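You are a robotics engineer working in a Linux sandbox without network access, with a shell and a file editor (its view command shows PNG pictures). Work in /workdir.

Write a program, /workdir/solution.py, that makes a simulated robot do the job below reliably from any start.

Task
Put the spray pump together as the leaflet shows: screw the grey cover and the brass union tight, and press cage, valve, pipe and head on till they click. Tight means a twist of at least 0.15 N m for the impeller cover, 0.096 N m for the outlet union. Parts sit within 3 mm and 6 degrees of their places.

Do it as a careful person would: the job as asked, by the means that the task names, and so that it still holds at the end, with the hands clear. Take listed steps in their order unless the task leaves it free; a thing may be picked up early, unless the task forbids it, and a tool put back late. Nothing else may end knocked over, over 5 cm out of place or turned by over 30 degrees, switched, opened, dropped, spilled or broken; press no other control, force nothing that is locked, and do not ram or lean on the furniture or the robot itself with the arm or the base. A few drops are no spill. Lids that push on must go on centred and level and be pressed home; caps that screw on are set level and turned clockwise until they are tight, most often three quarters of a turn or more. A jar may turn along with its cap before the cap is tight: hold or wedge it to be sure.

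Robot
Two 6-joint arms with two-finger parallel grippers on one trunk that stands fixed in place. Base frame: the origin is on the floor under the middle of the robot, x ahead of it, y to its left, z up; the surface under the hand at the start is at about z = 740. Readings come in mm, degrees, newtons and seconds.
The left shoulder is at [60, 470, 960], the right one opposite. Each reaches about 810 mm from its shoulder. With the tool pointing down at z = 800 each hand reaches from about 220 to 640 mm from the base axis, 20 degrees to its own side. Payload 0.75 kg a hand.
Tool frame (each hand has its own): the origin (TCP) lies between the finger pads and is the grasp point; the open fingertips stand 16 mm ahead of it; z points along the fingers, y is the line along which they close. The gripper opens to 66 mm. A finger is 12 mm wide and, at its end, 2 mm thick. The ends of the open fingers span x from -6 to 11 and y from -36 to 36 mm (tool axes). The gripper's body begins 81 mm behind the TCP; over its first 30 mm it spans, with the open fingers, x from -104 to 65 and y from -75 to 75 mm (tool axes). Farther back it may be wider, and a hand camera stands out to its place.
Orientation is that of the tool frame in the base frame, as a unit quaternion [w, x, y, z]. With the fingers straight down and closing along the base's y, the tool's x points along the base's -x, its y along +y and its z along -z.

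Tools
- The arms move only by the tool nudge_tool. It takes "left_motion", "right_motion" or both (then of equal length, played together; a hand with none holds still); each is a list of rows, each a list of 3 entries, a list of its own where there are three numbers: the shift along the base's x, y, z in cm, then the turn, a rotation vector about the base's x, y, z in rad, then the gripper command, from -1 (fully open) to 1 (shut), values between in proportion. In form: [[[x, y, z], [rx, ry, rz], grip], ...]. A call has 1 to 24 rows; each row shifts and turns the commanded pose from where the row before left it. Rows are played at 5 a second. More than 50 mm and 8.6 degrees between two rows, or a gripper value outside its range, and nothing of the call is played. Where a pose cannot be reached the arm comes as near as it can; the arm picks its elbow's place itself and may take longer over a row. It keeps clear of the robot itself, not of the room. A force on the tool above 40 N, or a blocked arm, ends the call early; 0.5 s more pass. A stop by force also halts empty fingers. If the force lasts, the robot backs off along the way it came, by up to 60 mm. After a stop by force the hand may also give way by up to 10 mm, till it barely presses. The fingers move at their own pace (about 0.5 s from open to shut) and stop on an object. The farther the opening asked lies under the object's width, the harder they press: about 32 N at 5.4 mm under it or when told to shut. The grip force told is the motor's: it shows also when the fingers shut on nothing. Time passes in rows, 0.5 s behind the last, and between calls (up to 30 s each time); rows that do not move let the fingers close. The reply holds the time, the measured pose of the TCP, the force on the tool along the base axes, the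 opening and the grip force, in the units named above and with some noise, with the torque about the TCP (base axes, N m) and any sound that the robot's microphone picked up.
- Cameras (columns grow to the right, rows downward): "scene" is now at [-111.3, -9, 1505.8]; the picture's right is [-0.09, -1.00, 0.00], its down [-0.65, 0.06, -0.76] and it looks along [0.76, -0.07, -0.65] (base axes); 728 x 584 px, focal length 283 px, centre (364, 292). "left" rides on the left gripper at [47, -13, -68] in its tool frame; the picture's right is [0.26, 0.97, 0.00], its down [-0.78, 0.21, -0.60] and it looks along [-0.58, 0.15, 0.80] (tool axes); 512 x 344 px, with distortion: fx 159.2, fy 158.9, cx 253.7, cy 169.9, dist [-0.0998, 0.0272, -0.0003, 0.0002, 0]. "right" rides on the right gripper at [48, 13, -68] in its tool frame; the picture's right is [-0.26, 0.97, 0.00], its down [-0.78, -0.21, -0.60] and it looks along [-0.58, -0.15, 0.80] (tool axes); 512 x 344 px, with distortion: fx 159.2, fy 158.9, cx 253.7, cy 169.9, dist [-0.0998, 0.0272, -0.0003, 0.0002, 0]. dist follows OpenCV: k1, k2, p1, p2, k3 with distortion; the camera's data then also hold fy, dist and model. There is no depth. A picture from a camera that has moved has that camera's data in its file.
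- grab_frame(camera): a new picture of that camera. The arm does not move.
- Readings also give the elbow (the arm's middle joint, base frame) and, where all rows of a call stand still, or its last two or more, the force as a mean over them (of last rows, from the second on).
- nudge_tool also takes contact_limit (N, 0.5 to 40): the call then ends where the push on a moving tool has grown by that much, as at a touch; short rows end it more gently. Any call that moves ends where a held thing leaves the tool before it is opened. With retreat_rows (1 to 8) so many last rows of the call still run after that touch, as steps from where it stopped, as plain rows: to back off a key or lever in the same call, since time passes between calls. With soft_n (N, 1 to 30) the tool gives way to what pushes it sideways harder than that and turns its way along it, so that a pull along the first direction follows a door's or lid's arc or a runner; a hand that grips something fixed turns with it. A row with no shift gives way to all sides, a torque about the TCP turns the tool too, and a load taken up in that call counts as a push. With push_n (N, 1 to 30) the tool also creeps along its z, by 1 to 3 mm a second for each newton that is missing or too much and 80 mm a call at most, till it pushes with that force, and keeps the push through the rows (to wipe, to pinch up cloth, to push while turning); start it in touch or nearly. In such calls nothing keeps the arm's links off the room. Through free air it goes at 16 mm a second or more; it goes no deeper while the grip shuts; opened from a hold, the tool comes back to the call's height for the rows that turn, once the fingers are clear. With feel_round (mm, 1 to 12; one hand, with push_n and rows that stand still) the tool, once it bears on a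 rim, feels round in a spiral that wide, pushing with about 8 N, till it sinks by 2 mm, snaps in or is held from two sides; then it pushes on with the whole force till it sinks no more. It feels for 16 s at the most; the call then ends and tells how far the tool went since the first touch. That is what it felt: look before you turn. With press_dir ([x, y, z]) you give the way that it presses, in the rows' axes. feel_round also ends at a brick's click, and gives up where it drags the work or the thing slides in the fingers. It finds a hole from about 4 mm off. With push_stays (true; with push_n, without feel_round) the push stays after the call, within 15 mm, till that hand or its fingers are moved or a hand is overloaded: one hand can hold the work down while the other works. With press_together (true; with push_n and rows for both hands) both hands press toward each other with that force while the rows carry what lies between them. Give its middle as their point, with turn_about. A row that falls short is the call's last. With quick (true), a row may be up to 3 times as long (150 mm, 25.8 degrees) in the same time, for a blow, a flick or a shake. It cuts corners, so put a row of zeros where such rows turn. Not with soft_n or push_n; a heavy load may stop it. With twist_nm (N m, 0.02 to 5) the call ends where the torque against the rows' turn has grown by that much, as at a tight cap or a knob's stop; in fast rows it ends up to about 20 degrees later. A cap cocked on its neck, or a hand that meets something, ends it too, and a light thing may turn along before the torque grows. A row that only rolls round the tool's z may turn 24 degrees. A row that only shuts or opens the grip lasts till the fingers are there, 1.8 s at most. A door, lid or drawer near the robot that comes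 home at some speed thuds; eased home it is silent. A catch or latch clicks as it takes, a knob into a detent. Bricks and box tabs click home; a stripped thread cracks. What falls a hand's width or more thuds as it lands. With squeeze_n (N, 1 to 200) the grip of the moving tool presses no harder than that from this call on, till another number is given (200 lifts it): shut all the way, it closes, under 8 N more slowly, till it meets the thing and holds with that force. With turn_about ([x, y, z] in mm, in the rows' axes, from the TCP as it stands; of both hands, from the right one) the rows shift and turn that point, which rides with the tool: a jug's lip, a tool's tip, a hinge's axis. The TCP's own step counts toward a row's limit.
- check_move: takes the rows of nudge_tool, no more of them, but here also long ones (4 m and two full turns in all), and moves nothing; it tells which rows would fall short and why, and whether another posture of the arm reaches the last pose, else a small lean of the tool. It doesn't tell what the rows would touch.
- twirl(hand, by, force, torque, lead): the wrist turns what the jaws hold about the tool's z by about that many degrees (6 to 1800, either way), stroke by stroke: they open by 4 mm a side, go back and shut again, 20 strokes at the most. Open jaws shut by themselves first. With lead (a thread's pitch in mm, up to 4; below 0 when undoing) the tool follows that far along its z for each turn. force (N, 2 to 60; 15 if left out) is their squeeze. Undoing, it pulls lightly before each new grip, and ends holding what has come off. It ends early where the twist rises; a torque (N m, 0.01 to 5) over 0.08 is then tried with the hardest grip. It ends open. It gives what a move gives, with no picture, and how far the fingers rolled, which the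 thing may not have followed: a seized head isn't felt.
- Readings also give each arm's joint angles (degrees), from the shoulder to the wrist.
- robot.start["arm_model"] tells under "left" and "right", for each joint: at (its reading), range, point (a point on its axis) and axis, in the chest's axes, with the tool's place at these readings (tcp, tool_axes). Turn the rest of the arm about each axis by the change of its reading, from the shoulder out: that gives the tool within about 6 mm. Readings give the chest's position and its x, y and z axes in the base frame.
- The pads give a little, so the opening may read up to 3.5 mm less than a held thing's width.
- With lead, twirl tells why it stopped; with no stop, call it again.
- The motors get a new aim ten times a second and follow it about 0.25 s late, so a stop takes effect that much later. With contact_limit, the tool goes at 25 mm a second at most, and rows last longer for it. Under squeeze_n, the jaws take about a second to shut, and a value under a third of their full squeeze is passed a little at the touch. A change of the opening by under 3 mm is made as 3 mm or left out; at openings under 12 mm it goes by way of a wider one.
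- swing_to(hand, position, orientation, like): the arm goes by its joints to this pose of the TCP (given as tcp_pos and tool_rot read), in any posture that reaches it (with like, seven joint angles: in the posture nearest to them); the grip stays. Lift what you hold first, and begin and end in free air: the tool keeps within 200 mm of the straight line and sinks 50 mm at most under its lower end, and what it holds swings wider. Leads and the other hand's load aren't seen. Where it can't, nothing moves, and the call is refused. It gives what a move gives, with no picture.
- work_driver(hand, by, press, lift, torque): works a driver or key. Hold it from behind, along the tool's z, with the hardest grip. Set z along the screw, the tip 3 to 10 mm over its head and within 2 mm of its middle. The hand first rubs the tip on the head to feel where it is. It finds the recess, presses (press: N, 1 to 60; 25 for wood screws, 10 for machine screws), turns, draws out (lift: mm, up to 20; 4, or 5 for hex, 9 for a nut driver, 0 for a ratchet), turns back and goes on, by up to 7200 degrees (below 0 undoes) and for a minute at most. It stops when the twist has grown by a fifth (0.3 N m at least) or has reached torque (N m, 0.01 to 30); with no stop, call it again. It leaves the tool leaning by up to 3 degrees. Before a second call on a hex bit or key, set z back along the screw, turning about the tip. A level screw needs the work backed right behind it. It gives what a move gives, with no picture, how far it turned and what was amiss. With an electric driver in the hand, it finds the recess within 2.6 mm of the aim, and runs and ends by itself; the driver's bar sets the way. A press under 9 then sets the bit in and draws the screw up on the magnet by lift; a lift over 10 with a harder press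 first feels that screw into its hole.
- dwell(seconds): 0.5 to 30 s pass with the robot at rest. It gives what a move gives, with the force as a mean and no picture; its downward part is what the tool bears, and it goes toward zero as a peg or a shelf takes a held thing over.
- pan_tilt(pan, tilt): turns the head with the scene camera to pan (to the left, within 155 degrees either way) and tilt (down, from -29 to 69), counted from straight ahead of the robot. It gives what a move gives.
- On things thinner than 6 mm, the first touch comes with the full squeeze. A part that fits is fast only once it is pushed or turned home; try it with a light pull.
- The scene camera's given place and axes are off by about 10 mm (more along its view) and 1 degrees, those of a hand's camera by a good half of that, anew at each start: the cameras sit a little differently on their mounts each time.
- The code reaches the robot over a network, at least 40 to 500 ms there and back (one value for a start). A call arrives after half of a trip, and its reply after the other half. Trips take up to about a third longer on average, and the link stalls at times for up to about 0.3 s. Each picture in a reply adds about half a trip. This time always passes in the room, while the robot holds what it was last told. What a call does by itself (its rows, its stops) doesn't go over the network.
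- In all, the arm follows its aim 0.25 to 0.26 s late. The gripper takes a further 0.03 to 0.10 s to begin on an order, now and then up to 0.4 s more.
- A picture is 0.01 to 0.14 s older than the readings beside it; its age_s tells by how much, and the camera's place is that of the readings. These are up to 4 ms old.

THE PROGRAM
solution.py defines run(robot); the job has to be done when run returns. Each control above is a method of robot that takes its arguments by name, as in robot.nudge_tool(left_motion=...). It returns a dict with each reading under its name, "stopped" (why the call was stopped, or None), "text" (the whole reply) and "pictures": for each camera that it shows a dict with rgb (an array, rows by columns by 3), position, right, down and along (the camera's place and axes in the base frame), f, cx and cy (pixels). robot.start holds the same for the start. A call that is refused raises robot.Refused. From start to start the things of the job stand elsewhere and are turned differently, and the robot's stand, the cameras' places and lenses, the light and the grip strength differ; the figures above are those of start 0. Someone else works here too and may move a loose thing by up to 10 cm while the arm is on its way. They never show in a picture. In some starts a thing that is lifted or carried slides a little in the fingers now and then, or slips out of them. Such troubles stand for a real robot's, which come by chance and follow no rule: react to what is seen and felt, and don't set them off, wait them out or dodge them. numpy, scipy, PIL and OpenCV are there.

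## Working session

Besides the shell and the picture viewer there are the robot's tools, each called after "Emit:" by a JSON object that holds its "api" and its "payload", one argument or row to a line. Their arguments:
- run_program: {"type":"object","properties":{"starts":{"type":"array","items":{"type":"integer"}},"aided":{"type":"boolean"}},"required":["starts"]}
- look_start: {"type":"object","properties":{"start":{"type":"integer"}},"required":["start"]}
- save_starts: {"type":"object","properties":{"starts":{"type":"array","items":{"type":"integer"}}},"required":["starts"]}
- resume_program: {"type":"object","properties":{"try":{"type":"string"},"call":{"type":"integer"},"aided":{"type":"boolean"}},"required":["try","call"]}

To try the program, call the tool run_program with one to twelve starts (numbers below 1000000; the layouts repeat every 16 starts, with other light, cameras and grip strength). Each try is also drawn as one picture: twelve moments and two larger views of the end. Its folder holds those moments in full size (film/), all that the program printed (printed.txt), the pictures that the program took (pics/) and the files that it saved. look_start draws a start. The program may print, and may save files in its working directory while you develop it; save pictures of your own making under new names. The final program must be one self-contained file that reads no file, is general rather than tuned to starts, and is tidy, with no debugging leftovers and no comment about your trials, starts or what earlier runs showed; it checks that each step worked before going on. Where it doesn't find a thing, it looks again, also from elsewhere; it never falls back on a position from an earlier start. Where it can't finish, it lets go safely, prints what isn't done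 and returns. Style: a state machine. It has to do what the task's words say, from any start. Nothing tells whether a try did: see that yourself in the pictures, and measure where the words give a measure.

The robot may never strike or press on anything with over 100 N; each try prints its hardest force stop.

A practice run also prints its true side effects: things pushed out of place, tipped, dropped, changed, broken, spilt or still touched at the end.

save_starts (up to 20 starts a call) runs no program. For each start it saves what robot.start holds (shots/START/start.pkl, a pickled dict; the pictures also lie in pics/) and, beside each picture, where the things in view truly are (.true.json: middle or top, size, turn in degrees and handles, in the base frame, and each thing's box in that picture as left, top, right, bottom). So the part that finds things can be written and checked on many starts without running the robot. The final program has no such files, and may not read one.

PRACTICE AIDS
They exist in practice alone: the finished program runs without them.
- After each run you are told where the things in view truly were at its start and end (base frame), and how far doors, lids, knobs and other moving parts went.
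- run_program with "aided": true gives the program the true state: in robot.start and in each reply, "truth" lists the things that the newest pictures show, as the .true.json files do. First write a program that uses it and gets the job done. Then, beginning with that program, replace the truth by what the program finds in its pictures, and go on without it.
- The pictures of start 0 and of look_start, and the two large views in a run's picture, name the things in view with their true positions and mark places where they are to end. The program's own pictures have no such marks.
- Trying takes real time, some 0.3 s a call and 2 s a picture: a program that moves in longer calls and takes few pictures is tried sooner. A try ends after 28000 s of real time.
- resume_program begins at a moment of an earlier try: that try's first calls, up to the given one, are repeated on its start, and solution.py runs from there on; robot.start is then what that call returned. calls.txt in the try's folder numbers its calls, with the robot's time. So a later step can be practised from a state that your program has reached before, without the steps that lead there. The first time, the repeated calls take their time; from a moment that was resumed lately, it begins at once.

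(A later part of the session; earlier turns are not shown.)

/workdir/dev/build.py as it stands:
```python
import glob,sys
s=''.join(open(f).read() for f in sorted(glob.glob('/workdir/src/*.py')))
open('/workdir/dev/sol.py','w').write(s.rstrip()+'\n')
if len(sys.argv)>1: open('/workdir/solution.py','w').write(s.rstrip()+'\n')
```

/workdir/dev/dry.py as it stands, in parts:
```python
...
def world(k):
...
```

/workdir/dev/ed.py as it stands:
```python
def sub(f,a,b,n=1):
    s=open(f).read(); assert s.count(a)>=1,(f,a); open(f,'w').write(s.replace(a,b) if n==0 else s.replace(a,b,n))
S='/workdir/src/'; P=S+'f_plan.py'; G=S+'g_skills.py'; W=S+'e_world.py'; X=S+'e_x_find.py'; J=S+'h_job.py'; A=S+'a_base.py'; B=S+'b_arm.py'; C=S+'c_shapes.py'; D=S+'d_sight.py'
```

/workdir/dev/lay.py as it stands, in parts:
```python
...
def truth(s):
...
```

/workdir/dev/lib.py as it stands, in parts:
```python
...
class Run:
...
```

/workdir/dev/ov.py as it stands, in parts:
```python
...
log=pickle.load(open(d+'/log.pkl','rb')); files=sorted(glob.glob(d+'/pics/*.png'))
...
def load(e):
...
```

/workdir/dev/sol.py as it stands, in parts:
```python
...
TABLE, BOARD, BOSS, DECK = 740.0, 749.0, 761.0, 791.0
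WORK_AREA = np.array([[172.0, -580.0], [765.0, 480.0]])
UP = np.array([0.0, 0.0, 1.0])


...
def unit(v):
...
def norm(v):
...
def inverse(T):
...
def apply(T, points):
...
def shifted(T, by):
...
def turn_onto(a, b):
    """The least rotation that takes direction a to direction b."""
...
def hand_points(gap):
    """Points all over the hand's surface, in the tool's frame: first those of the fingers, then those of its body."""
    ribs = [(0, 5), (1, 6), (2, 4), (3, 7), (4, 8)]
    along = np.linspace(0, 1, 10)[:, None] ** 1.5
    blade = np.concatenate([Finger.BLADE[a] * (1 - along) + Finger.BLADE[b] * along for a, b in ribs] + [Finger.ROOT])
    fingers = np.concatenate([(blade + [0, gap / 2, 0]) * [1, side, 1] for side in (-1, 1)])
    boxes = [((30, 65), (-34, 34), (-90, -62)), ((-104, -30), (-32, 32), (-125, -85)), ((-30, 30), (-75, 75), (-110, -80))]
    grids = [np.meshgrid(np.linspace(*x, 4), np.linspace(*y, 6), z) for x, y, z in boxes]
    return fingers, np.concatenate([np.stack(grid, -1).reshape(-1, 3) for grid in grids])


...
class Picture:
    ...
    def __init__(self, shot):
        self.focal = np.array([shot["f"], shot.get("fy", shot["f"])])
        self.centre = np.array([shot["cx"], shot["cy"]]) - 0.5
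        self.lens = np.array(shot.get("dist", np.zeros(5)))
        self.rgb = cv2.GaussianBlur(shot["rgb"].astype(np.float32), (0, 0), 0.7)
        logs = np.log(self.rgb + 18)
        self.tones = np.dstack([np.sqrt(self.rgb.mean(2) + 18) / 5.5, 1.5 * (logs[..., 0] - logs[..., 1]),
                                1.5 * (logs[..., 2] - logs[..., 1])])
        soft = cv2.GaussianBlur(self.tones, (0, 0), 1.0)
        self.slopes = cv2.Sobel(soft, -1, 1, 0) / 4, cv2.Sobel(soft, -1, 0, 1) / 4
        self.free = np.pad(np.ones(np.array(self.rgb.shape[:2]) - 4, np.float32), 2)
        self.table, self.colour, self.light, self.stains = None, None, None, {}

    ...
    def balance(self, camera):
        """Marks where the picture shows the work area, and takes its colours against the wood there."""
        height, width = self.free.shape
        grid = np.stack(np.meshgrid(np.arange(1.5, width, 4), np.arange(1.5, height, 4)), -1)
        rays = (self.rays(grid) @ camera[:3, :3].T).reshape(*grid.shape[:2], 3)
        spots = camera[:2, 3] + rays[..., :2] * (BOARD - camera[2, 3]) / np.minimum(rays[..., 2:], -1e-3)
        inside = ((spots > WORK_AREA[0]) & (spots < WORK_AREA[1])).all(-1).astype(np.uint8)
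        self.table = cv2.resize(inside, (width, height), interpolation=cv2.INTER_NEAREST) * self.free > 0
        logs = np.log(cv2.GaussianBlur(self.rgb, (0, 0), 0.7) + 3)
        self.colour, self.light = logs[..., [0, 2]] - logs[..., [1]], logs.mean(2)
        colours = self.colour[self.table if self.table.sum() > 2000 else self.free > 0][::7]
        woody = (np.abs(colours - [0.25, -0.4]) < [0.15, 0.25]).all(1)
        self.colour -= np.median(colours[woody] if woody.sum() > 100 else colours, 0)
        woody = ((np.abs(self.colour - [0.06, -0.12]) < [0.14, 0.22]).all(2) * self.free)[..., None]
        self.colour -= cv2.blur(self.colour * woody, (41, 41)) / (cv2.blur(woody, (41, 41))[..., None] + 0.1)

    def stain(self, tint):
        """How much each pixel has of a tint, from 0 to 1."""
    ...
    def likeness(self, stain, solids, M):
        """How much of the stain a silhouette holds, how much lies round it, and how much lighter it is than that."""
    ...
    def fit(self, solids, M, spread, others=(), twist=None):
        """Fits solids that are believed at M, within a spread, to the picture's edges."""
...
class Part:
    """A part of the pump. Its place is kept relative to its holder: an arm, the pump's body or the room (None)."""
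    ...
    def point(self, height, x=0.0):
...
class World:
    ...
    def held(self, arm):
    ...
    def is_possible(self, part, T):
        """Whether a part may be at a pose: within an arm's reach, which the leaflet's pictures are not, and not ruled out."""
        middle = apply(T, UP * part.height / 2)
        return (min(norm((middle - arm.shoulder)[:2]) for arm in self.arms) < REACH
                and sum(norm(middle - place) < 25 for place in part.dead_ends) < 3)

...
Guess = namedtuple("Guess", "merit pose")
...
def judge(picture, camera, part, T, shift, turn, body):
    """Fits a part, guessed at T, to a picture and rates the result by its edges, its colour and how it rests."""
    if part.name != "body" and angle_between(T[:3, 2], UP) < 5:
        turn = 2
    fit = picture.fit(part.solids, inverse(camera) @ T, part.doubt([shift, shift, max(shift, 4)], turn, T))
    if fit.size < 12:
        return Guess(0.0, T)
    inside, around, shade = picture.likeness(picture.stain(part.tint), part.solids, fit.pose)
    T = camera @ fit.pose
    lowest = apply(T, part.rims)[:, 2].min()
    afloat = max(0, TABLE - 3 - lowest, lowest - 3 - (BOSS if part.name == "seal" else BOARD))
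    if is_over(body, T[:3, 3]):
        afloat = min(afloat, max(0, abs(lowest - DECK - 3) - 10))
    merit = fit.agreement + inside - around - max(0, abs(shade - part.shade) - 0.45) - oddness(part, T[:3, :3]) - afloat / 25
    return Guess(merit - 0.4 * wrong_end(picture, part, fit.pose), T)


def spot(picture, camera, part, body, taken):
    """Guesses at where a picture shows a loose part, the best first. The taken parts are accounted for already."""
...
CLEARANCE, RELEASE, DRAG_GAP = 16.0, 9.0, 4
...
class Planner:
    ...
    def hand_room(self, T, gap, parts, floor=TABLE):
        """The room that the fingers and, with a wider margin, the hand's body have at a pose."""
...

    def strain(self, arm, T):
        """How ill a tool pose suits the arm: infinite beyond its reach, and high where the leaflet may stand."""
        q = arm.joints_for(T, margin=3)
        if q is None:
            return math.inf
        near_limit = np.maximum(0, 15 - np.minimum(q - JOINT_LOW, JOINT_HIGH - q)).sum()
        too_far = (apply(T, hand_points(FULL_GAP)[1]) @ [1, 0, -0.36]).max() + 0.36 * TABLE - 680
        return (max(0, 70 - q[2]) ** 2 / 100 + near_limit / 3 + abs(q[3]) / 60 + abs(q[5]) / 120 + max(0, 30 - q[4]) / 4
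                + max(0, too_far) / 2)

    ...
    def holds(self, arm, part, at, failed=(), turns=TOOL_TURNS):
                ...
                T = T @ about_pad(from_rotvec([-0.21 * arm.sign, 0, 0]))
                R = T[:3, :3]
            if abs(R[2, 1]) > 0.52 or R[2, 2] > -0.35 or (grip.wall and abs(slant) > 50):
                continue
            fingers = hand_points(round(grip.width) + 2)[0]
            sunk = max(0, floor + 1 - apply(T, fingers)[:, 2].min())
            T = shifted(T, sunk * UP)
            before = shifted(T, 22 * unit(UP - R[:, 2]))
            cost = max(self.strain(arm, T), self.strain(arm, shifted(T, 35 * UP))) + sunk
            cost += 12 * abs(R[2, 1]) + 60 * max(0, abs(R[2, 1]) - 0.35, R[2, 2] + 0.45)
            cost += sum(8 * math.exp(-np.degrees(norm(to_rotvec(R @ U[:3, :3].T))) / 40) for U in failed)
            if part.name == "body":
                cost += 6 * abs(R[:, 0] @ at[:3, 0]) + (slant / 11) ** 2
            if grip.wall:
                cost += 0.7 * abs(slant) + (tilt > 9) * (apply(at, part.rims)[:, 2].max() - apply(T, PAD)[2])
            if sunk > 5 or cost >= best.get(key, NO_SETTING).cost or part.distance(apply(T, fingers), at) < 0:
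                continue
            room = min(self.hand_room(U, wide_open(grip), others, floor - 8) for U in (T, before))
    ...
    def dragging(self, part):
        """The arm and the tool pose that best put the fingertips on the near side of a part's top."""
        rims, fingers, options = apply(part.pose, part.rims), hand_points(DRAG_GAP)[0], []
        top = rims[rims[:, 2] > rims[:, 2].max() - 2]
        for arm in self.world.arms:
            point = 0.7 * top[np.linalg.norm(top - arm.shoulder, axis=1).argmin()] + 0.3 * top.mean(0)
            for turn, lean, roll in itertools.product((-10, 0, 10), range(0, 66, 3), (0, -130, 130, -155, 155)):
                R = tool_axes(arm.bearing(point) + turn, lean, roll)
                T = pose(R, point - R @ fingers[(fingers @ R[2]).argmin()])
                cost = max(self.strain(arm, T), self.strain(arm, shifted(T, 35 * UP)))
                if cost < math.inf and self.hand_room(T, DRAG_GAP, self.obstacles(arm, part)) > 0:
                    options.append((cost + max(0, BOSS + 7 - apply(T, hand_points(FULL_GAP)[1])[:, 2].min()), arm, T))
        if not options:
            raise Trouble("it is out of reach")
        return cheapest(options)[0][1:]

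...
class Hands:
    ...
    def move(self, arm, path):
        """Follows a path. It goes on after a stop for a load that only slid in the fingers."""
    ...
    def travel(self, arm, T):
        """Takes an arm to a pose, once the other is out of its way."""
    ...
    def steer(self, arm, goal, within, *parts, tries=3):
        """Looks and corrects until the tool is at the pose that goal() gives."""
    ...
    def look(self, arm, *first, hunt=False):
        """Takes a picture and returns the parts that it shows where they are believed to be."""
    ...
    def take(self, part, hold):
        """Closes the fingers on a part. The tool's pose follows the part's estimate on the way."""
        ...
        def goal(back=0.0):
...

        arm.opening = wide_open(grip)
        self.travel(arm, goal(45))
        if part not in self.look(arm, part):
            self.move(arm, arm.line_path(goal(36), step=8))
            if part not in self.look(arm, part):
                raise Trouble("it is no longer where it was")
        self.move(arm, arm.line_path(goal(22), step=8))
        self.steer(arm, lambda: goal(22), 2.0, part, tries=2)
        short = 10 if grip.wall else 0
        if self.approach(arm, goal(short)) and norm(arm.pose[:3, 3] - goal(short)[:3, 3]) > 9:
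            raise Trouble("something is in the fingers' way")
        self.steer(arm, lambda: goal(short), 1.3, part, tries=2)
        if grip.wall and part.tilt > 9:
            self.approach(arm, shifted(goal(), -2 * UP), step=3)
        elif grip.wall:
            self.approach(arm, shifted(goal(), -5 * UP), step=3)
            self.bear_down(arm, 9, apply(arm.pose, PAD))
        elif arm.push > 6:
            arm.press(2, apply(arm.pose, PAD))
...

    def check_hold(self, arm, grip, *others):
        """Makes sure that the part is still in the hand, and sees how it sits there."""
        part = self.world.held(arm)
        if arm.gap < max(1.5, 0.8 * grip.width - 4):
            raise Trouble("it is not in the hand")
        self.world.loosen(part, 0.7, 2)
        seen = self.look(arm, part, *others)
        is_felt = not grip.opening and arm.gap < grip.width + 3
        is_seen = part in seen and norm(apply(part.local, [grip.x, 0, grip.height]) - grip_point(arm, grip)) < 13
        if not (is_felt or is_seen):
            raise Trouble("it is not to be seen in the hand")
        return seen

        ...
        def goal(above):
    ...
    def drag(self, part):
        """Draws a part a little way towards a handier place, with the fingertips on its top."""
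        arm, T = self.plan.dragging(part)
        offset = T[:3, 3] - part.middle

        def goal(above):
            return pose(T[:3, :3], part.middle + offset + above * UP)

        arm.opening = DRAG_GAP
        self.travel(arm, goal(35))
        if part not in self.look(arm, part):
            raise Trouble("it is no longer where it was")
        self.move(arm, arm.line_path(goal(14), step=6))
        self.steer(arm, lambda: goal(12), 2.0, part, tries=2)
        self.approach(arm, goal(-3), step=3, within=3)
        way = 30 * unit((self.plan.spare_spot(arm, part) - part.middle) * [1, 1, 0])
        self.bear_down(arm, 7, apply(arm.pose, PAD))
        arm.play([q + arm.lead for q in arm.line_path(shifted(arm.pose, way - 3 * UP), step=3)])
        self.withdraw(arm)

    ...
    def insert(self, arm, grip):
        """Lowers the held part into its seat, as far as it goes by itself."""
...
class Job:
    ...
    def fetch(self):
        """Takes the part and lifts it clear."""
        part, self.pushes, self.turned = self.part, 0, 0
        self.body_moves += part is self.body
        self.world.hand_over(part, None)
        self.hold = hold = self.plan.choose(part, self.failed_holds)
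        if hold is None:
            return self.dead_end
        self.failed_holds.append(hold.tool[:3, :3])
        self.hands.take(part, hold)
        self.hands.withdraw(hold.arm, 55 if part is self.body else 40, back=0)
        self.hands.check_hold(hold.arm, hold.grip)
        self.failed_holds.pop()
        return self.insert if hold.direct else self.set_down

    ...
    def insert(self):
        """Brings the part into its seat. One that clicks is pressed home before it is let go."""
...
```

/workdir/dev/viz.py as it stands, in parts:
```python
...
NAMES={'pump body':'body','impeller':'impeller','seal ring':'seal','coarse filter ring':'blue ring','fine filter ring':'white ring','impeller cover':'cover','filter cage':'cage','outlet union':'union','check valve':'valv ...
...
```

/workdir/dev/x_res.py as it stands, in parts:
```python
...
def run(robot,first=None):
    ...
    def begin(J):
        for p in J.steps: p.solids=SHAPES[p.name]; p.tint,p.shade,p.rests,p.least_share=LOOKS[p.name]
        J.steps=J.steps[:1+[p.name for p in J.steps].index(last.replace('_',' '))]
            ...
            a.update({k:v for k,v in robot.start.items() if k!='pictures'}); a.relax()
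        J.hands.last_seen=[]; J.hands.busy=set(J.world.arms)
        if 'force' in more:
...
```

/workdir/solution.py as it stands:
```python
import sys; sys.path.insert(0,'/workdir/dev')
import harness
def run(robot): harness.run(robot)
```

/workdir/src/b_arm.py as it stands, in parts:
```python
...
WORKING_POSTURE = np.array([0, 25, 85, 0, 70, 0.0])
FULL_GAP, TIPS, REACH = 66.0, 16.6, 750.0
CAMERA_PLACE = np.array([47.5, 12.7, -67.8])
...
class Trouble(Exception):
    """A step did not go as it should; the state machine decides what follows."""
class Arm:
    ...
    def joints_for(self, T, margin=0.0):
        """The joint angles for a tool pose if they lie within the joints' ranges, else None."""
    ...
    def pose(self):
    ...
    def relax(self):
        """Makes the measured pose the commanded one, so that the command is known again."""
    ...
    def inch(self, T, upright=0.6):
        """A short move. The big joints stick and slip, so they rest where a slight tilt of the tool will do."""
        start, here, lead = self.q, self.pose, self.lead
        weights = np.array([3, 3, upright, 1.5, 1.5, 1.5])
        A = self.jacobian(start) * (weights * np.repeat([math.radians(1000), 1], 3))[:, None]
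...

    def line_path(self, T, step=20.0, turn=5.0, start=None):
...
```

```bash
cd /workdir && sed -n '282,345p' runs/071_start133/log.txt | grep -v "press" | cut -c1-190; sed -n 120,185p runs/071_start133/log.txt | grep -v press | cut -c1-170
```

```text
[1156] CHECK_BASE head t=2360 cpu=254
[1156] LOCATE head t=2360 cpu=254
[1176]   adopt head est[ 734. -181.  771.]/52/178 true[ 419. -372.  755.]/180/-149
[1176] ASSESS head est[ 734. -181.  771.]/52/178 true[ 419. -372.  755.]/180/-149
[1176] FETCH head t=2418 cpu=257
[1176]   hold right slant 4 cost 13 direct 25.5
[1196]   touch F [-3.9 -2.8  4.4] short by [-5.2  2.9 11.6]
[1196] TROUBLE fetch something is in the fingers' way
[1196] RECOVER head est[ 731. -185.  773.]/52/177 true[ 419. -372.  755.]/180/-149
[1197] CHECK_BASE head t=2453 cpu=258
[1203] LOCATE head t=2468 cpu=260
[1210]   adopt head est[ 736. -195.  762.]/2/157 true[ 419. -372.  755.]/180/-149
[1210] ASSESS head est[ 736. -195.  762.]/2/157 true[ 419. -372.  755.]/180/-149
[1210] FETCH head t=2486 cpu=262
[1210]   hold right slant 48 cost 31 stage 25.5
[1212]   adopt head est[ 735. -181.  773.]/6/-107 true[ 419. -372.  755.]/180/-149
[1226]   unseen head head 0.27/83/0.7
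[1229]   unseen head head 0.21/30/0.6
[1229]   took gap 0.0 F 1.9 pad[-2.6 -1.  20.1] axis[-42.   0. -38.] head 0.21/30/0.6
[1230] TROUBLE fetch it is not in the hand
[1230] RECOVER head est[ 731. -182.  796.]/4/-101 true[ 419. -372.  755.]/180/-149
[1233] CHECK_BASE head t=2535 cpu=268
[1239] LOCATE head t=2549 cpu=269
[1270]   adopt head est[ 420. -372.  753.]/176/148 true[ 419. -372.  755.]/180/-149
[1270] ASSESS head est[ 420. -372.  753.]/176/148 true[ 419. -372.  755.]/180/-149
[1270] FETCH head t=2636 cpu=275
[1270]   hold right slant 140 cost 28 stage 8
[1294]   took gap 15.5 F 1.6 pad[0.4 0.7 8. ] axis[-36.   2.  44.] head 0.70/49/1.2
[1296]   held gap 15.5 F -3.1 est[ 419. -370.  797.]/177/-139 true[ 420. -371.  797.]/179/-149 pad[ 1.3 -0.1  7.3] axis[-36.   4.  44.] head 0.76/52/1.6
[1296] SET_DOWN head t=2685 cpu=282
[1299]   unseen head head 0.00/0/0.0
[1299]   held gap 15.5 F 1.3 est[ 387. -210.  799.]/85/-60 true[ 389. -210.  800.]/86/-71 pad[ 1.3 -0.1  7.3] axis[-36.   4.  44.] head 0.00/0/0.0
[1300]     ! nudge_tool stopped in row 7 (right hand): the arm was blocked (forearm on something outside); the commanded pose is now the measured one the right forearm leant on something, up
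[1301]     ! swing_to  the right forearm leant on something, up to 12 N
[1301] TROUBLE set_down the right arm was stopped (stopped in row 7 (right hand): the arm was blocked (forearm on something outside); the commanded pose is now the measured one)
[1301] RECOVER head est[ 399. -202.  785.]/86/-61 true[ 400. -201.  785.]/87/-69
[1302]     ! nudge_tool  the right forearm leant on something, up to 13 N
[1303]   unseen head head 0.00/0/0.0
[1303]   held gap 15.5 F -2.1 est[ 395. -206.  807.]/85/-61 true[ 397. -206.  808.]/86/-71 pad[ 1.3 -0.1  7.3] axis[-36.   4.  44.] head 0.00/0/0.0
[1305]   unseen head head 0.00/0/0.0
[1305]   held gap 15.5 F 1.3 est[ 389. -210.  804.]/84/-60 true[ 391. -210.  805.]/85/-73 pad[ 1.3 -0.1  7.3] axis[-36.   4.  44.] head 0.00/0/0.0
[1306]     ! nudge_tool  the right forearm leant on something, up to 16 N
[1307]     ! nudge_tool  the right forearm leant on something, up to 22 N
[1308]     ! nudge_tool  the right forearm leant on something, up to 12 N
[1309]     ! nudge_tool  the right forearm leant on something, up to 12 N
[1310]     ! nudge_tool  the right forearm leant on something, up to 15 N
[1311]     ! nudge_tool  the right forearm leant on something, up to 19 N
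[1312]     ! nudge_tool  the right forearm leant on something, up to 20 N
[1313]     ! nudge_tool  the right forearm leant on something, up to 21 N
[1314]     ! nudge_tool  the right forearm leant on something, up to 15 N
[1315]     ! nudge_tool  the right forearm leant on something, up to 14 N
[1316]     ! nudge_tool  the right forearm leant on something, up to 13 N
[1317]     ! nudge_tool  the right forearm leant on something, up to 20 N
[1318]     ! nudge_tool  the right forearm leant on something, up to 20 N
[1319]     ! nudge_tool  the right forearm leant on something, up to 20 N
[1320]     ! nudge_tool  the right forearm leant on something, up to 18 N
[1320]   touch F [ 0.  -0.9  7.3] short by [ 0.8  1.4 16.4]
[1321]     ! nudge_tool  the right forearm leant on something, up to 17 N
[1322]     ! swing_to  the right forearm leant on something, up to 18 N
[1323]     ! nudge_tool  the right forearm leant on something, up to 12 N
[1325] CHECK_BASE head t=2749 cpu=291
[1328]   jump body 3.2/0 est[316.   2. 772.]/1/-82 true[317.   2. 771.]/0/-82 body 0.81/116/1.3
[1335] CHECK_BASE pipe t=2780 cpu=294
[553] ASSESS blue ring est[-0.1  0.7 68.6]/1 true[ 0.3  1.4 68. ]/0
[553] ACCEPT blue ring t=1127 cpu=127
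[553] CHECK_BASE white ring t=1127 cpu=127
[553] LOCATE white ring t=1127 cpu=127
[555]   adopt pipe est[ 597. -231.  778.]/0/-153 true[ 592. -220.  783.]/0/-177
[557]   adopt white ring est[475. 100. 755.]/2/-155 true[475.  98. 755.]/0/-171
[557]   adopt cage est[618. 293. 762.]/2/-140 true[615. 285. 765.]/0/20
[557] ASSESS white ring est[475. 100. 755.]/2/-155 true[475.  98. 755.]/0/-171
[557] FETCH white ring t=1139 cpu=129
[557]   hold left slant 10 cost 2 direct 7.5
[571]   touch F [-4.3  5.1  9.3] short by [ 1.1 -0.6  7.4]
[577]   took gap 37.4 F 3.0 pad[-1.   0.8 13. ] axis[-10.   1. -56.] whit 0.69/66/0.8
[579]   held gap 37.4 F -2.4 est[476.  99. 791.]/3/144 true[477.  98. 792.]/2/-171 pad[-1.4  1.1 13.5] axis[ -9.   1. -56.] whit 0.79/67/1.1
[579] INSERT white ring t=1176 cpu=131
[581]   held gap 37.4 F -0.5 est[ -1.   -1.4 125.5]/1 true[ -1.7   0.4 127. ]/1 pad[-1.5  1.3 14. ] axis[ -8.   1. -56.] whit 0.71/67/0.6 body 0.69/158/0.3 cove 0.66/65/0
[603]   held gap 37.0 F 1.5 est[ 0.6  0.5 90.5]/3 true[ 0.3  2.4 93. ]/1 pad[-1.9  1.5 15.2] axis[ -4.   1. -57.] whit 0.79/57/1.7 body 0.78/123/0.3 cove 0.74/52/0.2
[610] LOCATE white ring t=1225 cpu=134
[614] ASSESS white ring est[ 0.1 -0.  81.5]/2 true[ 0.3  0.4 82. ]/0
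[614] ACCEPT white ring t=1234 cpu=135
[614] CHECK_BASE cage t=1234 cpu=135
[614] LOCATE cage t=1234 cpu=135
[619]   adopt cage est[615. 287. 764.]/0/-163 true[615. 285. 765.]/0/20
[619] ASSESS cage est[615. 287. 764.]/0/-163 true[615. 285. 765.]/0/20
[619] FETCH cage t=1248 cpu=136
[619]   hold left slant 10 cost 2 direct 22
[634]   took gap 48.5 F 2.5 pad[ 0.2 -0.2 20.9] axis[-10.   0. -56.] cage 0.86/55/0.4
[636]   held gap 48.5 F -1.6 est[609. 288. 797.]/1/8 true[610. 287. 796.]/1/20 pad[ 0.2 -0.2 20.9] axis[-10.   0. -56.] cage 0.88/55/0.1
[636] INSERT cage t=1277 cpu=137
[638]   held gap 48.5 F -1.9 est[ -0.7   1.8 124.2]/1 true[ -0.7   2.4 124. ]/0 pad[ 0.1 -0.1 21.1] axis[-10.  -0. -56.] cage 0.86/55/0.3 body 0.72/139/0.3 cove 0.89/40/0
[667]   held gap 48.5 F -0.8 est[-0.7  2.1 88.2]/1 true[-0.7  2.4 88. ]/1 pad[ 0.1 -0.1 21. ] axis[-10.  -0. -56.] cage 0.86/55/0.1 body 0.80/112/0.6 cove 0.90/34/0.5
[678]   touch F [-2.3  2.5  7.3] short by [ 0.1 -1.1  1.5]
[684]     ! nudge_tool  heard: snap
[687] LOCATE cage t=1361 cpu=140
[691] ASSESS cage est[ 0.5  0.3 68.3]/3 true[-0.7 -0.6 68. ]/0
[691] ACCEPT cage t=1369 cpu=142
[691] CHECK_BASE union t=1369 cpu=142
[691] LOCATE union t=1369 cpu=142
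[698]   adopt union est[ 640. -217.  750.]/91/123 true[ 642. -219.  753.]/90/126
[700]   ends [0. 0.] 0.00 est[ 640. -217.  750.]/91/123 true[ 642. -219.  753.]/90/126
[702]   ends [1.3 1. ] 1.29 est[ 642. -220.  749.]/86/127 true[ 642. -219.  753.]/90/126
[706]   ends [1.2 1. ] 1.17 est[ 641. -219.  750.]/86/127 true[ 642. -219.  753.]/90/126
[706] ASSESS union est[ 641. -219.  750.]/86/127 true[ 642. -219.  753.]/90/126
[706] FETCH union t=1426 cpu=154
[706]   hold right slant 96 cost 47 stage 16
[719]   touch F [-0.1  0.5  4.5] short by [ 1.   1.2 10.2]
[719] TROUBLE fetch something is in the fingers' way
[719] RECOVER union est[ 641. -219.  752.]/87/127 true[ 642. -218.  753.]/90/128
[720] CHECK_BASE union t=1452 cpu=156
[722] LOCATE union t=1458 cpu=156
[726]   adopt union est[ 645. -219.  751.]/85/129 true[ 642. -218.  753.]/90/128
[729]   ends [0.9 0.8] 0.95 est[ 645. -219.  750.]/84/129 true[ 642. -218.  753.]/90/128
[731]   ends [1.1 0.9] 1.07 est[ 644. -218.  751.]/84/128 true[ 642. -218.  753.]/90/128
[734]   ends [1.3 1. ] 1.27 est[ 643. -219.  751.]/85/129 true[ 642. -218.  753.]/90/128
[734] ASSESS union est[ 643. -219.  751.]/85/129 true[ 642. -218.  753.]/90/128
[734] FETCH union t=1503 cpu=169
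[734]   hold right slant 90 cost 58 stage 16
[753]   touch F [4.3 0.9 5.2] short by [ 1.   0.7 10.1]
[753] TROUBLE fetch something is in the fingers' way
[753] RECOVER union est[ 642. -218.  751.]/89/129 true[ 642. -218.  753.]/90/128
[754] CHECK_BASE union t=1547 cpu=171
```

```bash
cd /workdir/dev && cat lay.py | head -20; python3 - <<'E'
from lay import *
for k in range(16):
    t=truth(k); o=[n for n in t if n not in NAMES]
    far=max((v['centre'][0],n) for n,v in t.items() if n in NAMES)
    print(k,far,[(n,t[n]['centre'],t[n].get('size'),t[n].get('yaw'),t[n].get('tilt')) for n in o if 'leaf' in n or 'card' in n or 'stand' in n])
print(o)
E
python3 moves.py 2>&1 | tail -30
```

```text
from viz import *
import json,glob
def truth(s):
    out={}
    for f in glob.glob('/workdir/shots/%d/**/*.true.json'%s,recursive=True):
        d=json.load(open(f)); d=d if isinstance(d,list) else d.get('things',d)
        for t in d: out[t['name']]=t
    return out
if __name__=='__main__':
  for s in range(16):
    t=truth(s); 
    print(s,' '.join('%s %d,%d%s'%(NAMES.get(k,k[:6])[:4],*v['centre'][:2],('/t%d/y%d'%(v['tilt'],v['yaw']) if v['tilt']>3 or k in('pump body','filter board','riser board') else '')) for k,v in sorted(t.items(),key=lambda kv:kv[0]) if k in NAMES or 'board' in k))
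  t=truth(0); print([k for k in t]); print(t['filter board'],t['riser board'],[v for k,v in t.items() if 'leaf' in k])
0 (634.0, 'coarse filter ring') []
1 (650.0, 'coarse filter ring') []
2 (591.0, 'spray head') []
3 (597.0, 'riser pipe') []
4 (642.0, 'filter cage') []
5 (642.0, 'outlet union') [('pump leaflet', [790.0, -20.0, 873.0], [420.0, 193.0, 265.0], -90.0, 0)]
6 (720.0, 'spray head') []
7 (639.0, 'coarse filter ring') []
8 (639.0, 'coarse filter ring') []
9 (637.0, 'filter cage') []
10 (626.0, 'fine filter ring') []
11 (633.0, 'check valve') []
12 (653.0, 'fine filter ring') []
13 (642.0, 'spray head') []
14 (645.0, 'filter cage') []
15 (622.0, 'coarse filter ring') []
['folded yellow t-shirt']
```

```bash
cd /workdir/dev && python3 - <<'E'
from lay import *
import pickle,glob
for k in range(16):
    t=truth(k); print(k,[(n,v['centre'],v.get('size'),v.get('yaw')) for n,v in t.items() if 'leaf' in n], t.get('spray head',{}).get('centre') if k==6 else '')
seen={}
for f in glob.glob('/workdir/runs/071_start*/log.pkl'):
    for e in pickle.load(open(f,'rb')):
        for t in e['truth'] or []:
            if 'leaf' in t['name']: seen[f.split('/')[-2]]=(t['centre'],t['size'],t['yaw'])
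print(seen)
E
cat moves.py; cat ov.py | head -30
```

```text
0 [] 
1 [] 
2 [] 
3 [] 
4 [] 
5 [('pump leaflet', [790.0, -20.0, 873.0], [420.0, 193.0, 265.0], -90.0)] 
6 [] [720.0, -198.0, 755.0]
7 [] 
8 [] 
9 [] 
10 [] 
11 [] 
12 [] 
13 [] 
14 [] 
15 [] 
{'071_start142': ([804.0, -45.0, 873.0], [420.0, 193.0, 265.0], -89.0), '071_start133': ([813.0, -11.0, 873.0], [420.0, 193.0, 265.0], -85.0), '071_start140': ([795.0, -12.0, 873.0], [420.0, 193.0, 265.0], -84.0), '071_start145': ([788.0, -72.0, 873.0], [420.0, 193.0, 265.0], -90.0), '071_start131': ([816.0, 48.0, 873.0], [420.0, 193.0, 265.0], -96.0), '071_start136': ([787.0, -16.0, 873.0], [420.0, 193.0, 265.0], -88.0), '071_start141': ([803.0, -111.0, 873.0], [420.0, 193.0, 265.0], -82.0), '071_start143': ([799.0, 14.0, 873.0], [420.0, 193.0, 265.0], -92.0), '071_start128': ([803.0, -137.0, 873.0], [420.0, 193.0, 265.0], -83.0), '071_start144': ([802.0, -137.0, 873.0], [420.0, 193.0, 265.0], -83.0), '071_start146': ([812.0, -105.0, 873.0], [420.0, 193.0, 265.0], -92.0), '071_start137': ([810.0, 6.0, 873.0], [420.0, 193.0, 265.0], -87.0)}
from lib import *
import re,os,sys
sh=np.array([[60,470],[60,-470]])
for d in sorted(sum([glob.glob('/workdir/runs/%s_*'%r) for r in sys.argv[1:]],[])):
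    if not os.path.exists(d+'/log.pkl'): continue
    L=open(d+'/log.txt').read().split('\n'); log=pickle.load(open(d+'/log.pkl','rb'))
    ev=[(int(m[1]),m[2],m[3]) for l in L if (m:=re.match(r'\[(\d+)\] ([A-Z_]+) ([a-z]+(?: ring)?)',l))]
    took={}
    cur=None
    for l in L:
        if (m:=re.match(r'\[(\d+)\] FETCH ([a-z]+(?: ring)?)',l)): cur=m[2]
        if (m:=re.match(r'\[(\d+)\]   took',l)): took.setdefault(cur,int(m[1]))
    last={}
    for e in log:
        for t in e['truth'] or []:
            n=NAMES.get(t['name'],t['name']); c=np.array(t['centre'])
            if e['n']>took.get(n,1e9)-2: continue
            if n in last and norm(c-last[n][1])>25:
                st=[x for x in ev if x[0]<e['n']][-1]
                print(d[-12:],n,last[n][0],e['n'],last[n][1].astype(int),c.astype(int),'d%.0f'%norm(c-last[n][1]),'r%.0f'%np.linalg.norm(sh-c[:2],axis=1).min(),'tilt',last[n][2],t['tilt'],st[1],st[2])
            last[n]=(e['n'],c,t['tilt'])
"ov.py RUN part half call [call..]: crops round a part: plain + overlay of the best fits, at the first picture from each call on"
from viz import *
import pickle,glob,json
run,name,half=sys.argv[1],sys.argv[2].replace('_',' '),int(sys.argv[3]); d='/workdir/runs/'+run
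log=pickle.load(open(d+'/log.pkl','rb')); files=sorted(glob.glob(d+'/pics/*.png'))
files=[f for f in files if f.endswith(("left.png","right.png")) and not f.split("/")[-1].startswith("000_")]; files.sort(key=lambda f:int(f.split('/')[-1].split('_')[0]))
files=files[-log[-1]['g']:] if len(files)==log[-1]['g']+1 else files
ims=[]; plain='plain' in sys.argv
def load(e):
    pic=Picture(dict(e['shot'],rgb=cv2.imread(files[e['g']-1])[:,:,::-1]))
    pic.blank([apply(inverse(e['mount']),h) for s in(-1,1) for h in Finger(s,e['gap']).hulls]); return pic
for c in [int(a) for a in sys.argv[4:] if a.isdigit()]:
    e=next(e for e in log if e['n']>=c); pic=load(e); tc=inverse(e['cam'])
    Ms={n:(e['fits'][n][0] if n in e['fits'] else tc@T) for n,T in e['parts'].items()}
    for n in e['fits']: Ms.setdefault(n,e['fits'][n][0])
    u=pic.pixels(apply(Ms[name],[0,0,TH[name]/2])) if name in Ms else np.array([256,172])
    x0=int(np.clip(u[0]-half,0,max(0,512-2*half))); y0=int(np.clip(u[1]-half,0,max(0,344-2*half))); box=(x0,y0,min(512,x0+2*half),min(344,y0+2*half))
    sc=max(1,round(170/half))
    items=[(SHAPES[n],M,[(SHAPES[m],N) for m,N in Ms.items() if m!=n]) for n,M in Ms.items() if n in e['fits']]
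    a=overlay(pic,[],sc,box); b=overlay(pic,items,sc,box)
    f=e['fits'].get(name); cv2.putText(b,'%d %s'%(e['n'],'%.2f/%.0f'%f[1:3] if f else ''),(3,12),0,.45,(0,255,255),1)
    ims+=[a,b] if plain else [b]
mont(ims,4,'/workdir/pics/m.png')
```

View /workdir/start0/pics/000_scene.png

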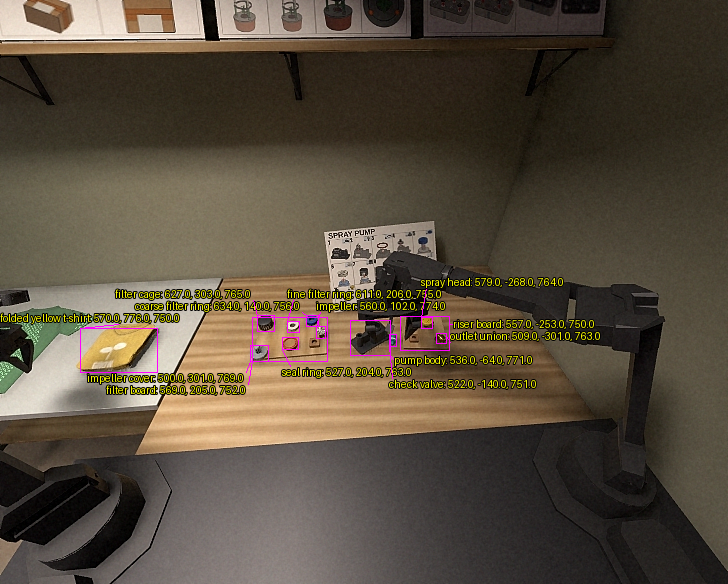

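```bash
cd /workdir/dev && cat > ph.py <<'E'
from lib import *
import sys
class B: found=False; tint='grey'
for run,lo,hi in eval(sys.argv[1]):
    R=Run(run); tr={}
    for e in R.log:
        for t in e.get('truth') or []:
            if t['name'] in NAMES: tr[NAMES[t['name']]]=np.array(t['centre'])
        if not lo<=e['n']<=hi or e['n']<9: continue
        pic=R.pic(e)
        for n in ['head','blue ring','valve','union','seal','white ring','cage','cover']:
            p=Part(n,None); seen=[]
            for g in spot(pic,e['cam'],p,B,[]):
                c=apply(g.pose,UP*p.height/2)
                if g.merit<0.8 or c[0]<640 or any(norm(c-s)<25 for s in seen): continue
                seen.append(c); M=inverse(e['cam'])@g.pose
                woody=(np.abs(pic.colour-[0.06,-0.12])<[0.14,0.22]).all(2).astype(np.float32)
                print(run[-8:],e['n'],n,c.round(),'m%.2f'%g.merit,'REAL' if n in tr and norm(tr[n]-c)<25 else 'ph','grey %.2f wood %.2f'%(pic.likeness(pic.stain('grey'),p.solids,M)[1],pic.likeness(woody,p.solids,M)[1]),flush=True)
E
ls -d ../runs/*_start{6,22,38,54,70,102,118,134} 2>/dev/null; timeout 550 python3 ph.py "[('071_start133',1156,1212),('071_start145',341,359),('071_start137',0,30)]" | cut -c1-110 > /tmp/ph.txt; wc -l /tmp/ph.txt; grep REAL /tmp/ph.txt | head -12; grep -v REAL /tmp/ph.txt | awk '{print}' | head -45
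```

```text
../runs/045_start22
../runs/047_start38
../runs/050_start38
../runs/053_start54
../runs/056_start70
../runs/064_start102
../runs/066_start118
../runs/068_start118
../runs/069_start134
62 /tmp/ph.txt
start145 341 white ring [643. 195. 750.] m1.79 REAL grey 0.00 wood 1.00
start145 343 blue ring [656.   8. 749.] m1.91 REAL grey 0.18 wood 0.82
start145 343 white ring [643. 201. 747.] m1.69 REAL grey 0.00 wood 1.00
start145 345 blue ring [655.   9. 750.] m1.85 REAL grey 0.24 wood 0.74
start145 348 white ring [642. 195. 751.] m1.80 REAL grey 0.00 wood 1.00
start145 350 blue ring [656.   9. 748.] m1.92 REAL grey 0.18 wood 0.82
start145 352 blue ring [655.   8. 748.] m1.80 REAL grey 0.29 wood 0.71
start145 355 white ring [643. 195. 750.] m1.80 REAL grey 0.00 wood 1.00
start145 357 blue ring [657.   9. 748.] m1.86 REAL grey 0.18 wood 0.82
start145 359 blue ring [656.   9. 749.] m1.89 REAL grey 0.29 wood 0.71
start137 18 blue ring [646. 119. 765.] m1.20 REAL grey 0.03 wood 0.96
start133 1166 head [ 742. -167.  758.] m1.26 ph grey 0.93 wood 0.07
start133 1166 union [ 751. -167.  755.] m1.02 ph grey 0.80 wood 0.16
start133 1166 white ring [ 705. -212.  761.] m0.95 ph grey 0.31 wood 0.53
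start133 1171 head [ 743. -165.  757.] m0.97 ph grey 0.66 wood 0.13
start133 1174 head [ 741. -185.  765.] m1.16 ph grey 0.56 wood 0.40
start133 1176 head [ 769. -164.  763.] m1.02 ph grey 0.32 wood 0.22
start133 1178 head [ 732. -186.  761.] m0.99 ph grey 0.43 wood 0.19
start133 1178 union [ 751. -182.  758.] m0.96 ph grey 0.17 wood 0.24
start133 1199 white ring [699. 182. 767.] m1.21 ph grey 0.10 wood 0.89
start133 1199 white ring [718. 181. 750.] m1.20 ph grey 0.14 wood 0.85
start133 1199 white ring [694. -82. 755.] m0.89 ph grey 0.53 wood 0.46
start133 1199 white ring [ 711. -210.  759.] m0.87 ph grey 0.31 wood 0.46
start133 1199 cover [717. 186. 766.] m1.01 ph grey 0.03 wood 0.96
start133 1199 cover [693. 175. 771.] m0.99 ph grey 0.05 wood 0.95
start133 1199 cover [ 696. -195.  773.] m0.87 ph grey 0.32 wood 0.33
start133 1201 white ring [712. 175. 754.] m0.97 ph grey 0.34 wood 0.64
start133 1201 cover [707. 157. 767.] m1.21 ph grey 0.25 wood 0.73
start133 1201 cover [726. 179. 763.] m0.97 ph grey 0.26 wood 0.71
start133 1201 cover [ 696. -208.  774.] m0.84 ph grey 0.38 wood 0.54
start133 1205 head [ 741. -164.  758.] m1.00 ph grey 0.70 wood 0.14
start133 1205 union [ 738. -168.  758.] m0.87 ph grey 0.61 wood 0.09
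start133 1208 head [ 732. -185.  762.] m1.20 ph grey 0.79 wood 0.20
start133 1210 head [ 750. -200.  758.] m1.29 ph grey 0.62 wood 0.23
start133 1210 union [ 737. -203.  758.] m0.92 ph grey 0.41 wood 0.17
start133 1212 head [ 773. -168.  764.] m0.88 ph grey 0.19 wood 0.25
start133 1212 union [ 755. -173.  756.] m0.99 ph grey 0.27 wood 0.18
start145 341 white ring [684. 112. 755.] m1.19 ph grey 0.35 wood 0.64
start145 341 cover [ 675. -251.  762.] m0.94 ph grey 0.32 wood 0.58
start145 341 cover [693. 107. 770.] m0.87 ph grey 0.38 wood 0.62
start145 345 white ring [679. 114. 764.] m0.92 ph grey 0.48 wood 0.52
start145 348 white ring [675. 110. 760.] m1.09 ph grey 0.38 wood 0.61
start145 348 white ring [705. 115. 753.] m0.90 ph grey 0.42 wood 0.57
start145 348 cover [ 661. -248.  762.] m0.93 ph grey 0.34 wood 0.64
start145 348 cover [689. 116. 764.] m0.92 ph grey 0.27 wood 0.72
start145 348 cover [714. 112. 765.] m0.80 ph grey 0.40 wood 0.59
start145 352 white ring [674. 109. 761.] m0.99 ph grey 0.47 wood 0.54
start145 355 white ring [683. 112. 755.] m1.14 ph grey 0.37 wood 0.63
start145 355 cover [ 674. -251.  764.] m0.94 ph grey 0.31 wood 0.57
start145 355 cover [686. 115. 765.] m0.94 ph grey 0.25 wood 0.74
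start145 355 cover [714. 112. 765.] m0.86 ph grey 0.36 wood 0.63
start145 359 white ring [676. 109. 761.] m0.97 ph grey 0.48 wood 0.50
start137 10 white ring [ 747. -149.  752.] m1.08 ph grey 0.54 wood 0.40
start137 10 white ring [ 752. -176.  760.] m0.96 ph grey 0.37 wood 0.48
start137 10 white ring [ 672. -177.  757.] m0.94 ph grey 0.15 wood 0.80
start137 10 cover [ 756. -177.  773.] m0.96 ph grey 0.38 wood 0.44
```

```bash
cd /workdir/dev && grep -n "head" ../runs/068_start118/log.txt ../runs/056_start70/log.txt | grep -E "LOCATE|FETCH|adopt" | head -12; sed -i "s/\['head','blue ring','valve','union','seal','white ring','cage','cover'\]/eval(sys.argv[2])/" ph.py; timeout 500 python3 ph.py "[('068_start118',0,30),('056_start70',0,30),('053_start54',0,30)]" "['head']" | cut -c1-110
```

```text
../runs/068_start118/log.txt:6:[18]   adopt head est[ 698. -205.  759.]/58/-156 true[ 720. -198.  755.]/180/17
../runs/068_start118/log.txt:230:[915] LOCATE head t=1626 cpu=159
../runs/068_start118/log.txt:231:[921]   adopt head est[ 724. -192.  757.]/178/104 true[ 720. -198.  755.]/180/17
../runs/068_start118/log.txt:233:[921] FETCH head t=1645 cpu=161
../runs/068_start118/log.txt:240:[954] LOCATE head t=1709 cpu=172
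../runs/068_start118/log.txt:241:[958]   adopt head est[ 393. -214.  752.]/64/152 true[ 388. -218.  754.]/64/-41
../runs/068_start118/log.txt:243:[958] FETCH head t=1716 cpu=173
../runs/068_start118/log.txt:259:[1011] LOCATE head t=1796 cpu=178
../runs/068_start118/log.txt:260:[1013]   adopt head est[ -3.8  -1.2 159.1]/28 true[ -4.   -0.6 160. ]/29
../runs/068_start118/log.txt:262:[1015] FETCH head t=1808 cpu=180
../runs/068_start118/log.txt:276:[1077] LOCATE head t=1900 cpu=187
../runs/056_start70/log.txt:5:[16]   adopt head est[ 717. -204.  763.]/175/-26 true[ 720. -198.  755.]/180/17
start118 10 head [ 683. -223.  758.] m1.53 ph grey 0.12 wood 0.79
start118 14 head [ 709. -212.  757.] m1.40 REAL grey 0.04 wood 0.87
start118 14 head [ 738. -123.  761.] m0.89 ph grey 1.00 wood 0.00
start118 16 head [ 670. -225.  759.] m1.23 ph grey 0.21 wood 0.71
start118 16 head [ 711. -114.  761.] m0.94 ph grey 0.99 wood 0.00
start118 18 head [ 722. -206.  760.] m1.51 REAL grey 0.00 wood 1.00
start118 20 head [ 693. -195.  766.] m1.25 ph grey 0.00 wood 0.95
start118 23 head [ 713. -174.  758.] m1.24 ph grey 0.44 wood 0.54
start118 25 head [ 735. -176.  761.] m0.98 ph grey 0.29 wood 0.69
start118 29 head [ 691. -131.  761.] m0.97 ph grey 0.20 wood 0.77Traceback (most recent call last):
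  File "/workdir/dev/ph.py", line 10, in <module>
    pic=R.pic(e)
  File "/workdir/dev/lib.py", line 10, in pic
    pic=Picture(dict(e['shot'],rgb=cv2.imread(s.files[e['g']-1])[:,:,::-1]))
                                              ~~~~~~~^^^^^^^^^^
IndexError: list index out of range
```

```bash
cd /workdir/dev && python3 - <<'E'
from ed import *
sub(A,'''WORK_AREA = np.array([[172.0, -580.0], [765.0, 480.0]])
''','''WORK_AREA = np.array([[172.0, -580.0], [765.0, 480.0]])
LEAFLET = 680.0  # The leaflet leans back from somewhere beyond this x.
''')
sub(P,"0.36 * TABLE - 680","0.36 * TABLE - LEAFLET")
sub(D,"self.table, self.colour, self.light, self.stains = None, None, None, {}","self.table, self.colour, self.light, self.wood, self.stains = None, None, None, None, {}")
sub(D,'''        woody = ((np.abs(self.colour - [0.06, -0.12]) < [0.14, 0.22]).all(2) * self.free)[..., None]
        self.colour -= cv2.blur(self.colour * woody, (41, 41)) / (cv2.blur(woody, (41, 41))[..., None] + 0.1)
''','''        self.wood = (np.abs(self.colour - [0.06, -0.12]) < [0.14, 0.22]).all(2) * self.free
        self.colour -= cv2.blur(self.colour * self.wood[..., None], (41, 41)) / (cv2.blur(self.wood, (41, 41))[..., None] + 0.1)
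''')
sub(X,'''    if fit.size < 12:
        return Guess(0.0, T)
''','''    is_printed = T[0, 3] > LEAFLET and picture.likeness(picture.wood, part.solids, fit.pose)[1] < 0.45
    if fit.size < 12 or is_printed:
        return Guess(0.0, T)
''')
sub(W,'"""Whether a part may be at a pose: within an arm\'s reach, which the leaflet\'s pictures are not, and not ruled out."""','"""Whether a part may be at a pose: about within an arm\'s reach, and not ruled out."""')
sub(B,"66.0, 16.6, 750.0","66.0, 16.6, 775.0")
sub(B,'''        start, here, lead = self.q, self.pose, self.lead
''','''        if np.abs(self.lead).max() > 4:
            self.relax()
        start, here, lead = self.q, self.pose, self.lead
''')
sub(G,'''        self.steer(arm, lambda: goal(22), 2.0, part, tries=2)
''','''        self.steer(arm, lambda: goal(22), 2.0, part, tries=2)
        if arm.joints_for(goal()) is None:
            raise Trouble("it is out of reach from this side")
''')
sub(C,'''    boxes = [((30, 65), (-34, 34), (-90, -62)), ((-104, -30), (-32, 32), (-125, -85)), ((-30, 30), (-75, 75), (-110, -80))]
''','''    boxes = [((30, 65), (-34, 34), (-90, -62)), ((-104, -30), (-32, 32), (-125, -85)), ((-30, 30), (-75, 75), (-110, -80)),
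             ((-36, 36), (-36, 36), (-235, -200, -165, -135))]
''')
sub(C,"first those of the fingers, then those of its body.","first the fingers, then its body and the wrist.")
sub(P,'''    def strain(self, arm, T):''','''    def strain(self, arm, T, margin=3):''')
sub(P,"q = arm.joints_for(T, margin=3)","q = arm.joints_for(T, margin)")
sub(P,"point = 0.7 * top[np.linalg.norm(top - arm.shoulder, axis=1).argmin()] + 0.3 * top.mean(0)","point = 0.8 * top[np.linalg.norm(top - arm.shoulder, axis=1).argmin()] + 0.2 * top.mean(0)")
sub(P,"range(0, 66, 3), (0, -130","range(0, 66, 2), (0, -130")
sub(P,'''                cost = max(self.strain(arm, T), self.strain(arm, shifted(T, 35 * UP)))
                if cost < math.inf and self.hand_room(T, DRAG_GAP''','''                cost = max(self.strain(arm, T, 0), self.strain(arm, shifted(T, 25 * UP), 0))
                if cost < math.inf and self.hand_room(T, DRAG_GAP''')
sub(G,'''        self.travel(arm, goal(35))
        if part not in self.look(arm, part):
            raise Trouble("it is no longer where it was")
        self.move(arm, arm.line_path(goal(14), step=6))''','''        self.travel(arm, goal(25))
        if part not in self.look(arm, part):
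            raise Trouble("it is no longer where it was")
        self.move(arm, arm.line_path(goal(14), step=6))''')
sub(J,'''        self.hands.take(part, hold)
''','''        self.hands.take(part, hold)
        if part.name == "pipe" and 6 < part.tilt < 50:
            self.hands.unjam(hold.arm)
''')
sub(G,'''    def check_hold(self''','''    def unjam(self, arm):
        """Turns the held part nearly upright about its foot, so that it comes off its peg and does not lift the board."""
        part = self.world.held(arm)
        foot = pose(p=part.point(0))
        T = foot @ pose(turn_onto(part.axis, unit(3 * UP + part.axis))) @ inverse(foot) @ arm.pose
        if self.plan.strain(arm, T) < math.inf:
            self.move(arm, arm.line_path(shifted(T, 3 * UP), step=4, turn=3))

    def check_hold(self''')
E
python3 build.py && python3 reach2.py && grep -n "riser\|board" ../runs/071_start133/printed.txt | head; python3 moves.py 071 | cut -c1-150
```

```text
blue ring 0 [(785, [37, 70, 44, -2, 10, 2])]
seal 0 [(760, [-38, 70, 43, -1, 17, 1])]
cover 0 [(785, [34, 70, 40, 41, 16, -47])]
cage 0 [(785, [34, 69, 40, 28, 22, -34])]
head 0 [(785, [34, 70, 39, 32, 20, -38])]
head 62 [(775, ''), (765, ''), (765, [-37, 70, 39, -1, 15, 1]), (780, '')]
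valve 90 [(770, ''), (785, ''), (785, [37, 70, 42, -1, 14, 1]), (760, '')]
union 90 [(770, ''), (775, ''), (775, [38, 70, 43, -2, 9, 2]), (765, '')]
impeller 74 [(765, ''), (770, ''), (770, [38, 70, 42, -2, 10, 2]), (775, '')]
pipe 90 [(780, ''), (785, ''), (785, [36, 70, 40, -1, 22, 1]), (770, '')]
071_start133 head 1108 1110 [ 575 -334  763] [ 569 -344  794] d33 r524 tilt 64 79 FETCH pipe
071_start133 riser board 1108 1110 [ 555 -272  750] [ 560 -278  775] d26 r536 tilt 0 15 FETCH pipe
071_start133 head 1110 1112 [ 569 -344  794] [ 419 -372  755] d157 r372 tilt 79 180 INSERT pipe
071_start133 riser board 1110 1112 [ 560 -278  775] [ 566 -274  750] d26 r543 tilt 15 0 INSERT pipe
071_start140 pipe 861 864 [ 593 -213  783] [ 649 -234  784] d60 r635 tilt 0 20 LOCATE pipe
071_start140 riser board 861 864 [ 556 -251  750] [ 593 -259  750] d38 r573 tilt 0 0 LOCATE pipe
071_start140 pipe 864 866 [ 649 -234  784] [ 694 -288  784] d70 r660 tilt 20 25 LOCATE pipe
071_start140 head 864 866 [ 558 -318  764] [ 583 -346  764] d38 r537 tilt 0 0 LOCATE pipe
071_start140 riser board 864 866 [ 593 -259  750] [ 631 -298  750] d54 r596 tilt 0 0 LOCATE pipe
071_start140 head 898 908 [ 583 -346  764] [ 559 -363  754] d31 r510 tilt 0 64 FETCH pipe
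071_start145 blue ring 334 336 [650  69 753] [657  10 747] d60 r754 tilt 18 0 FETCH blue ring
071_start146 cage 488 490 [583 264 765] [511 257 765] d72 r499 tilt 0 0 FETCH cage
```

```bash
cd /workdir && cat > dev/stub_res.py <<'E'
import sys; sys.path.insert(0,'/workdir/dev')
import x_res
def run(robot): x_res.run(robot)
E
cp dev/stub_res.py solution.py; sed -i 's/        J.hands.last_seen=\[\]/        J.straightenings=0; J.hands.last_seen=[]/' dev/x_res.py; printf '071_start145 329 blue_ring\n' > dev/res.txt; ls runs/071_start133/*.pkl runs/071_start140/*.pkl
```

```text
runs/071_start133/ck_1080.pkl
runs/071_start133/ck_1156.pkl
runs/071_start133/ck_1335.pkl
runs/071_start133/ck_1339.pkl
runs/071_start133/ck_1497.pkl
runs/071_start133/ck_176.pkl
runs/071_start133/ck_237.pkl
runs/071_start133/ck_31.pkl
runs/071_start133/ck_422.pkl
runs/071_start133/ck_553.pkl
runs/071_start133/ck_614.pkl
runs/071_start133/ck_691.pkl
runs/071_start133/ck_71.pkl
runs/071_start133/ck_971.pkl
runs/071_start133/log.pkl
runs/071_start133/trace.pkl
runs/071_start140/ck_1158.pkl
runs/071_start140/ck_153.pkl
runs/071_start140/ck_208.pkl
runs/071_start140/ck_29.pkl
runs/071_start140/ck_350.pkl
runs/071_start140/ck_421.pkl
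runs/071_start140/ck_500.pkl
runs/071_start140/ck_571.pkl
runs/071_start140/ck_71.pkl
runs/071_start140/ck_760.pkl
runs/071_start140/ck_861.pkl
runs/071_start140/ck_986.pkl
runs/071_start140/log.pkl
runs/071_start140/trace.pkl
```

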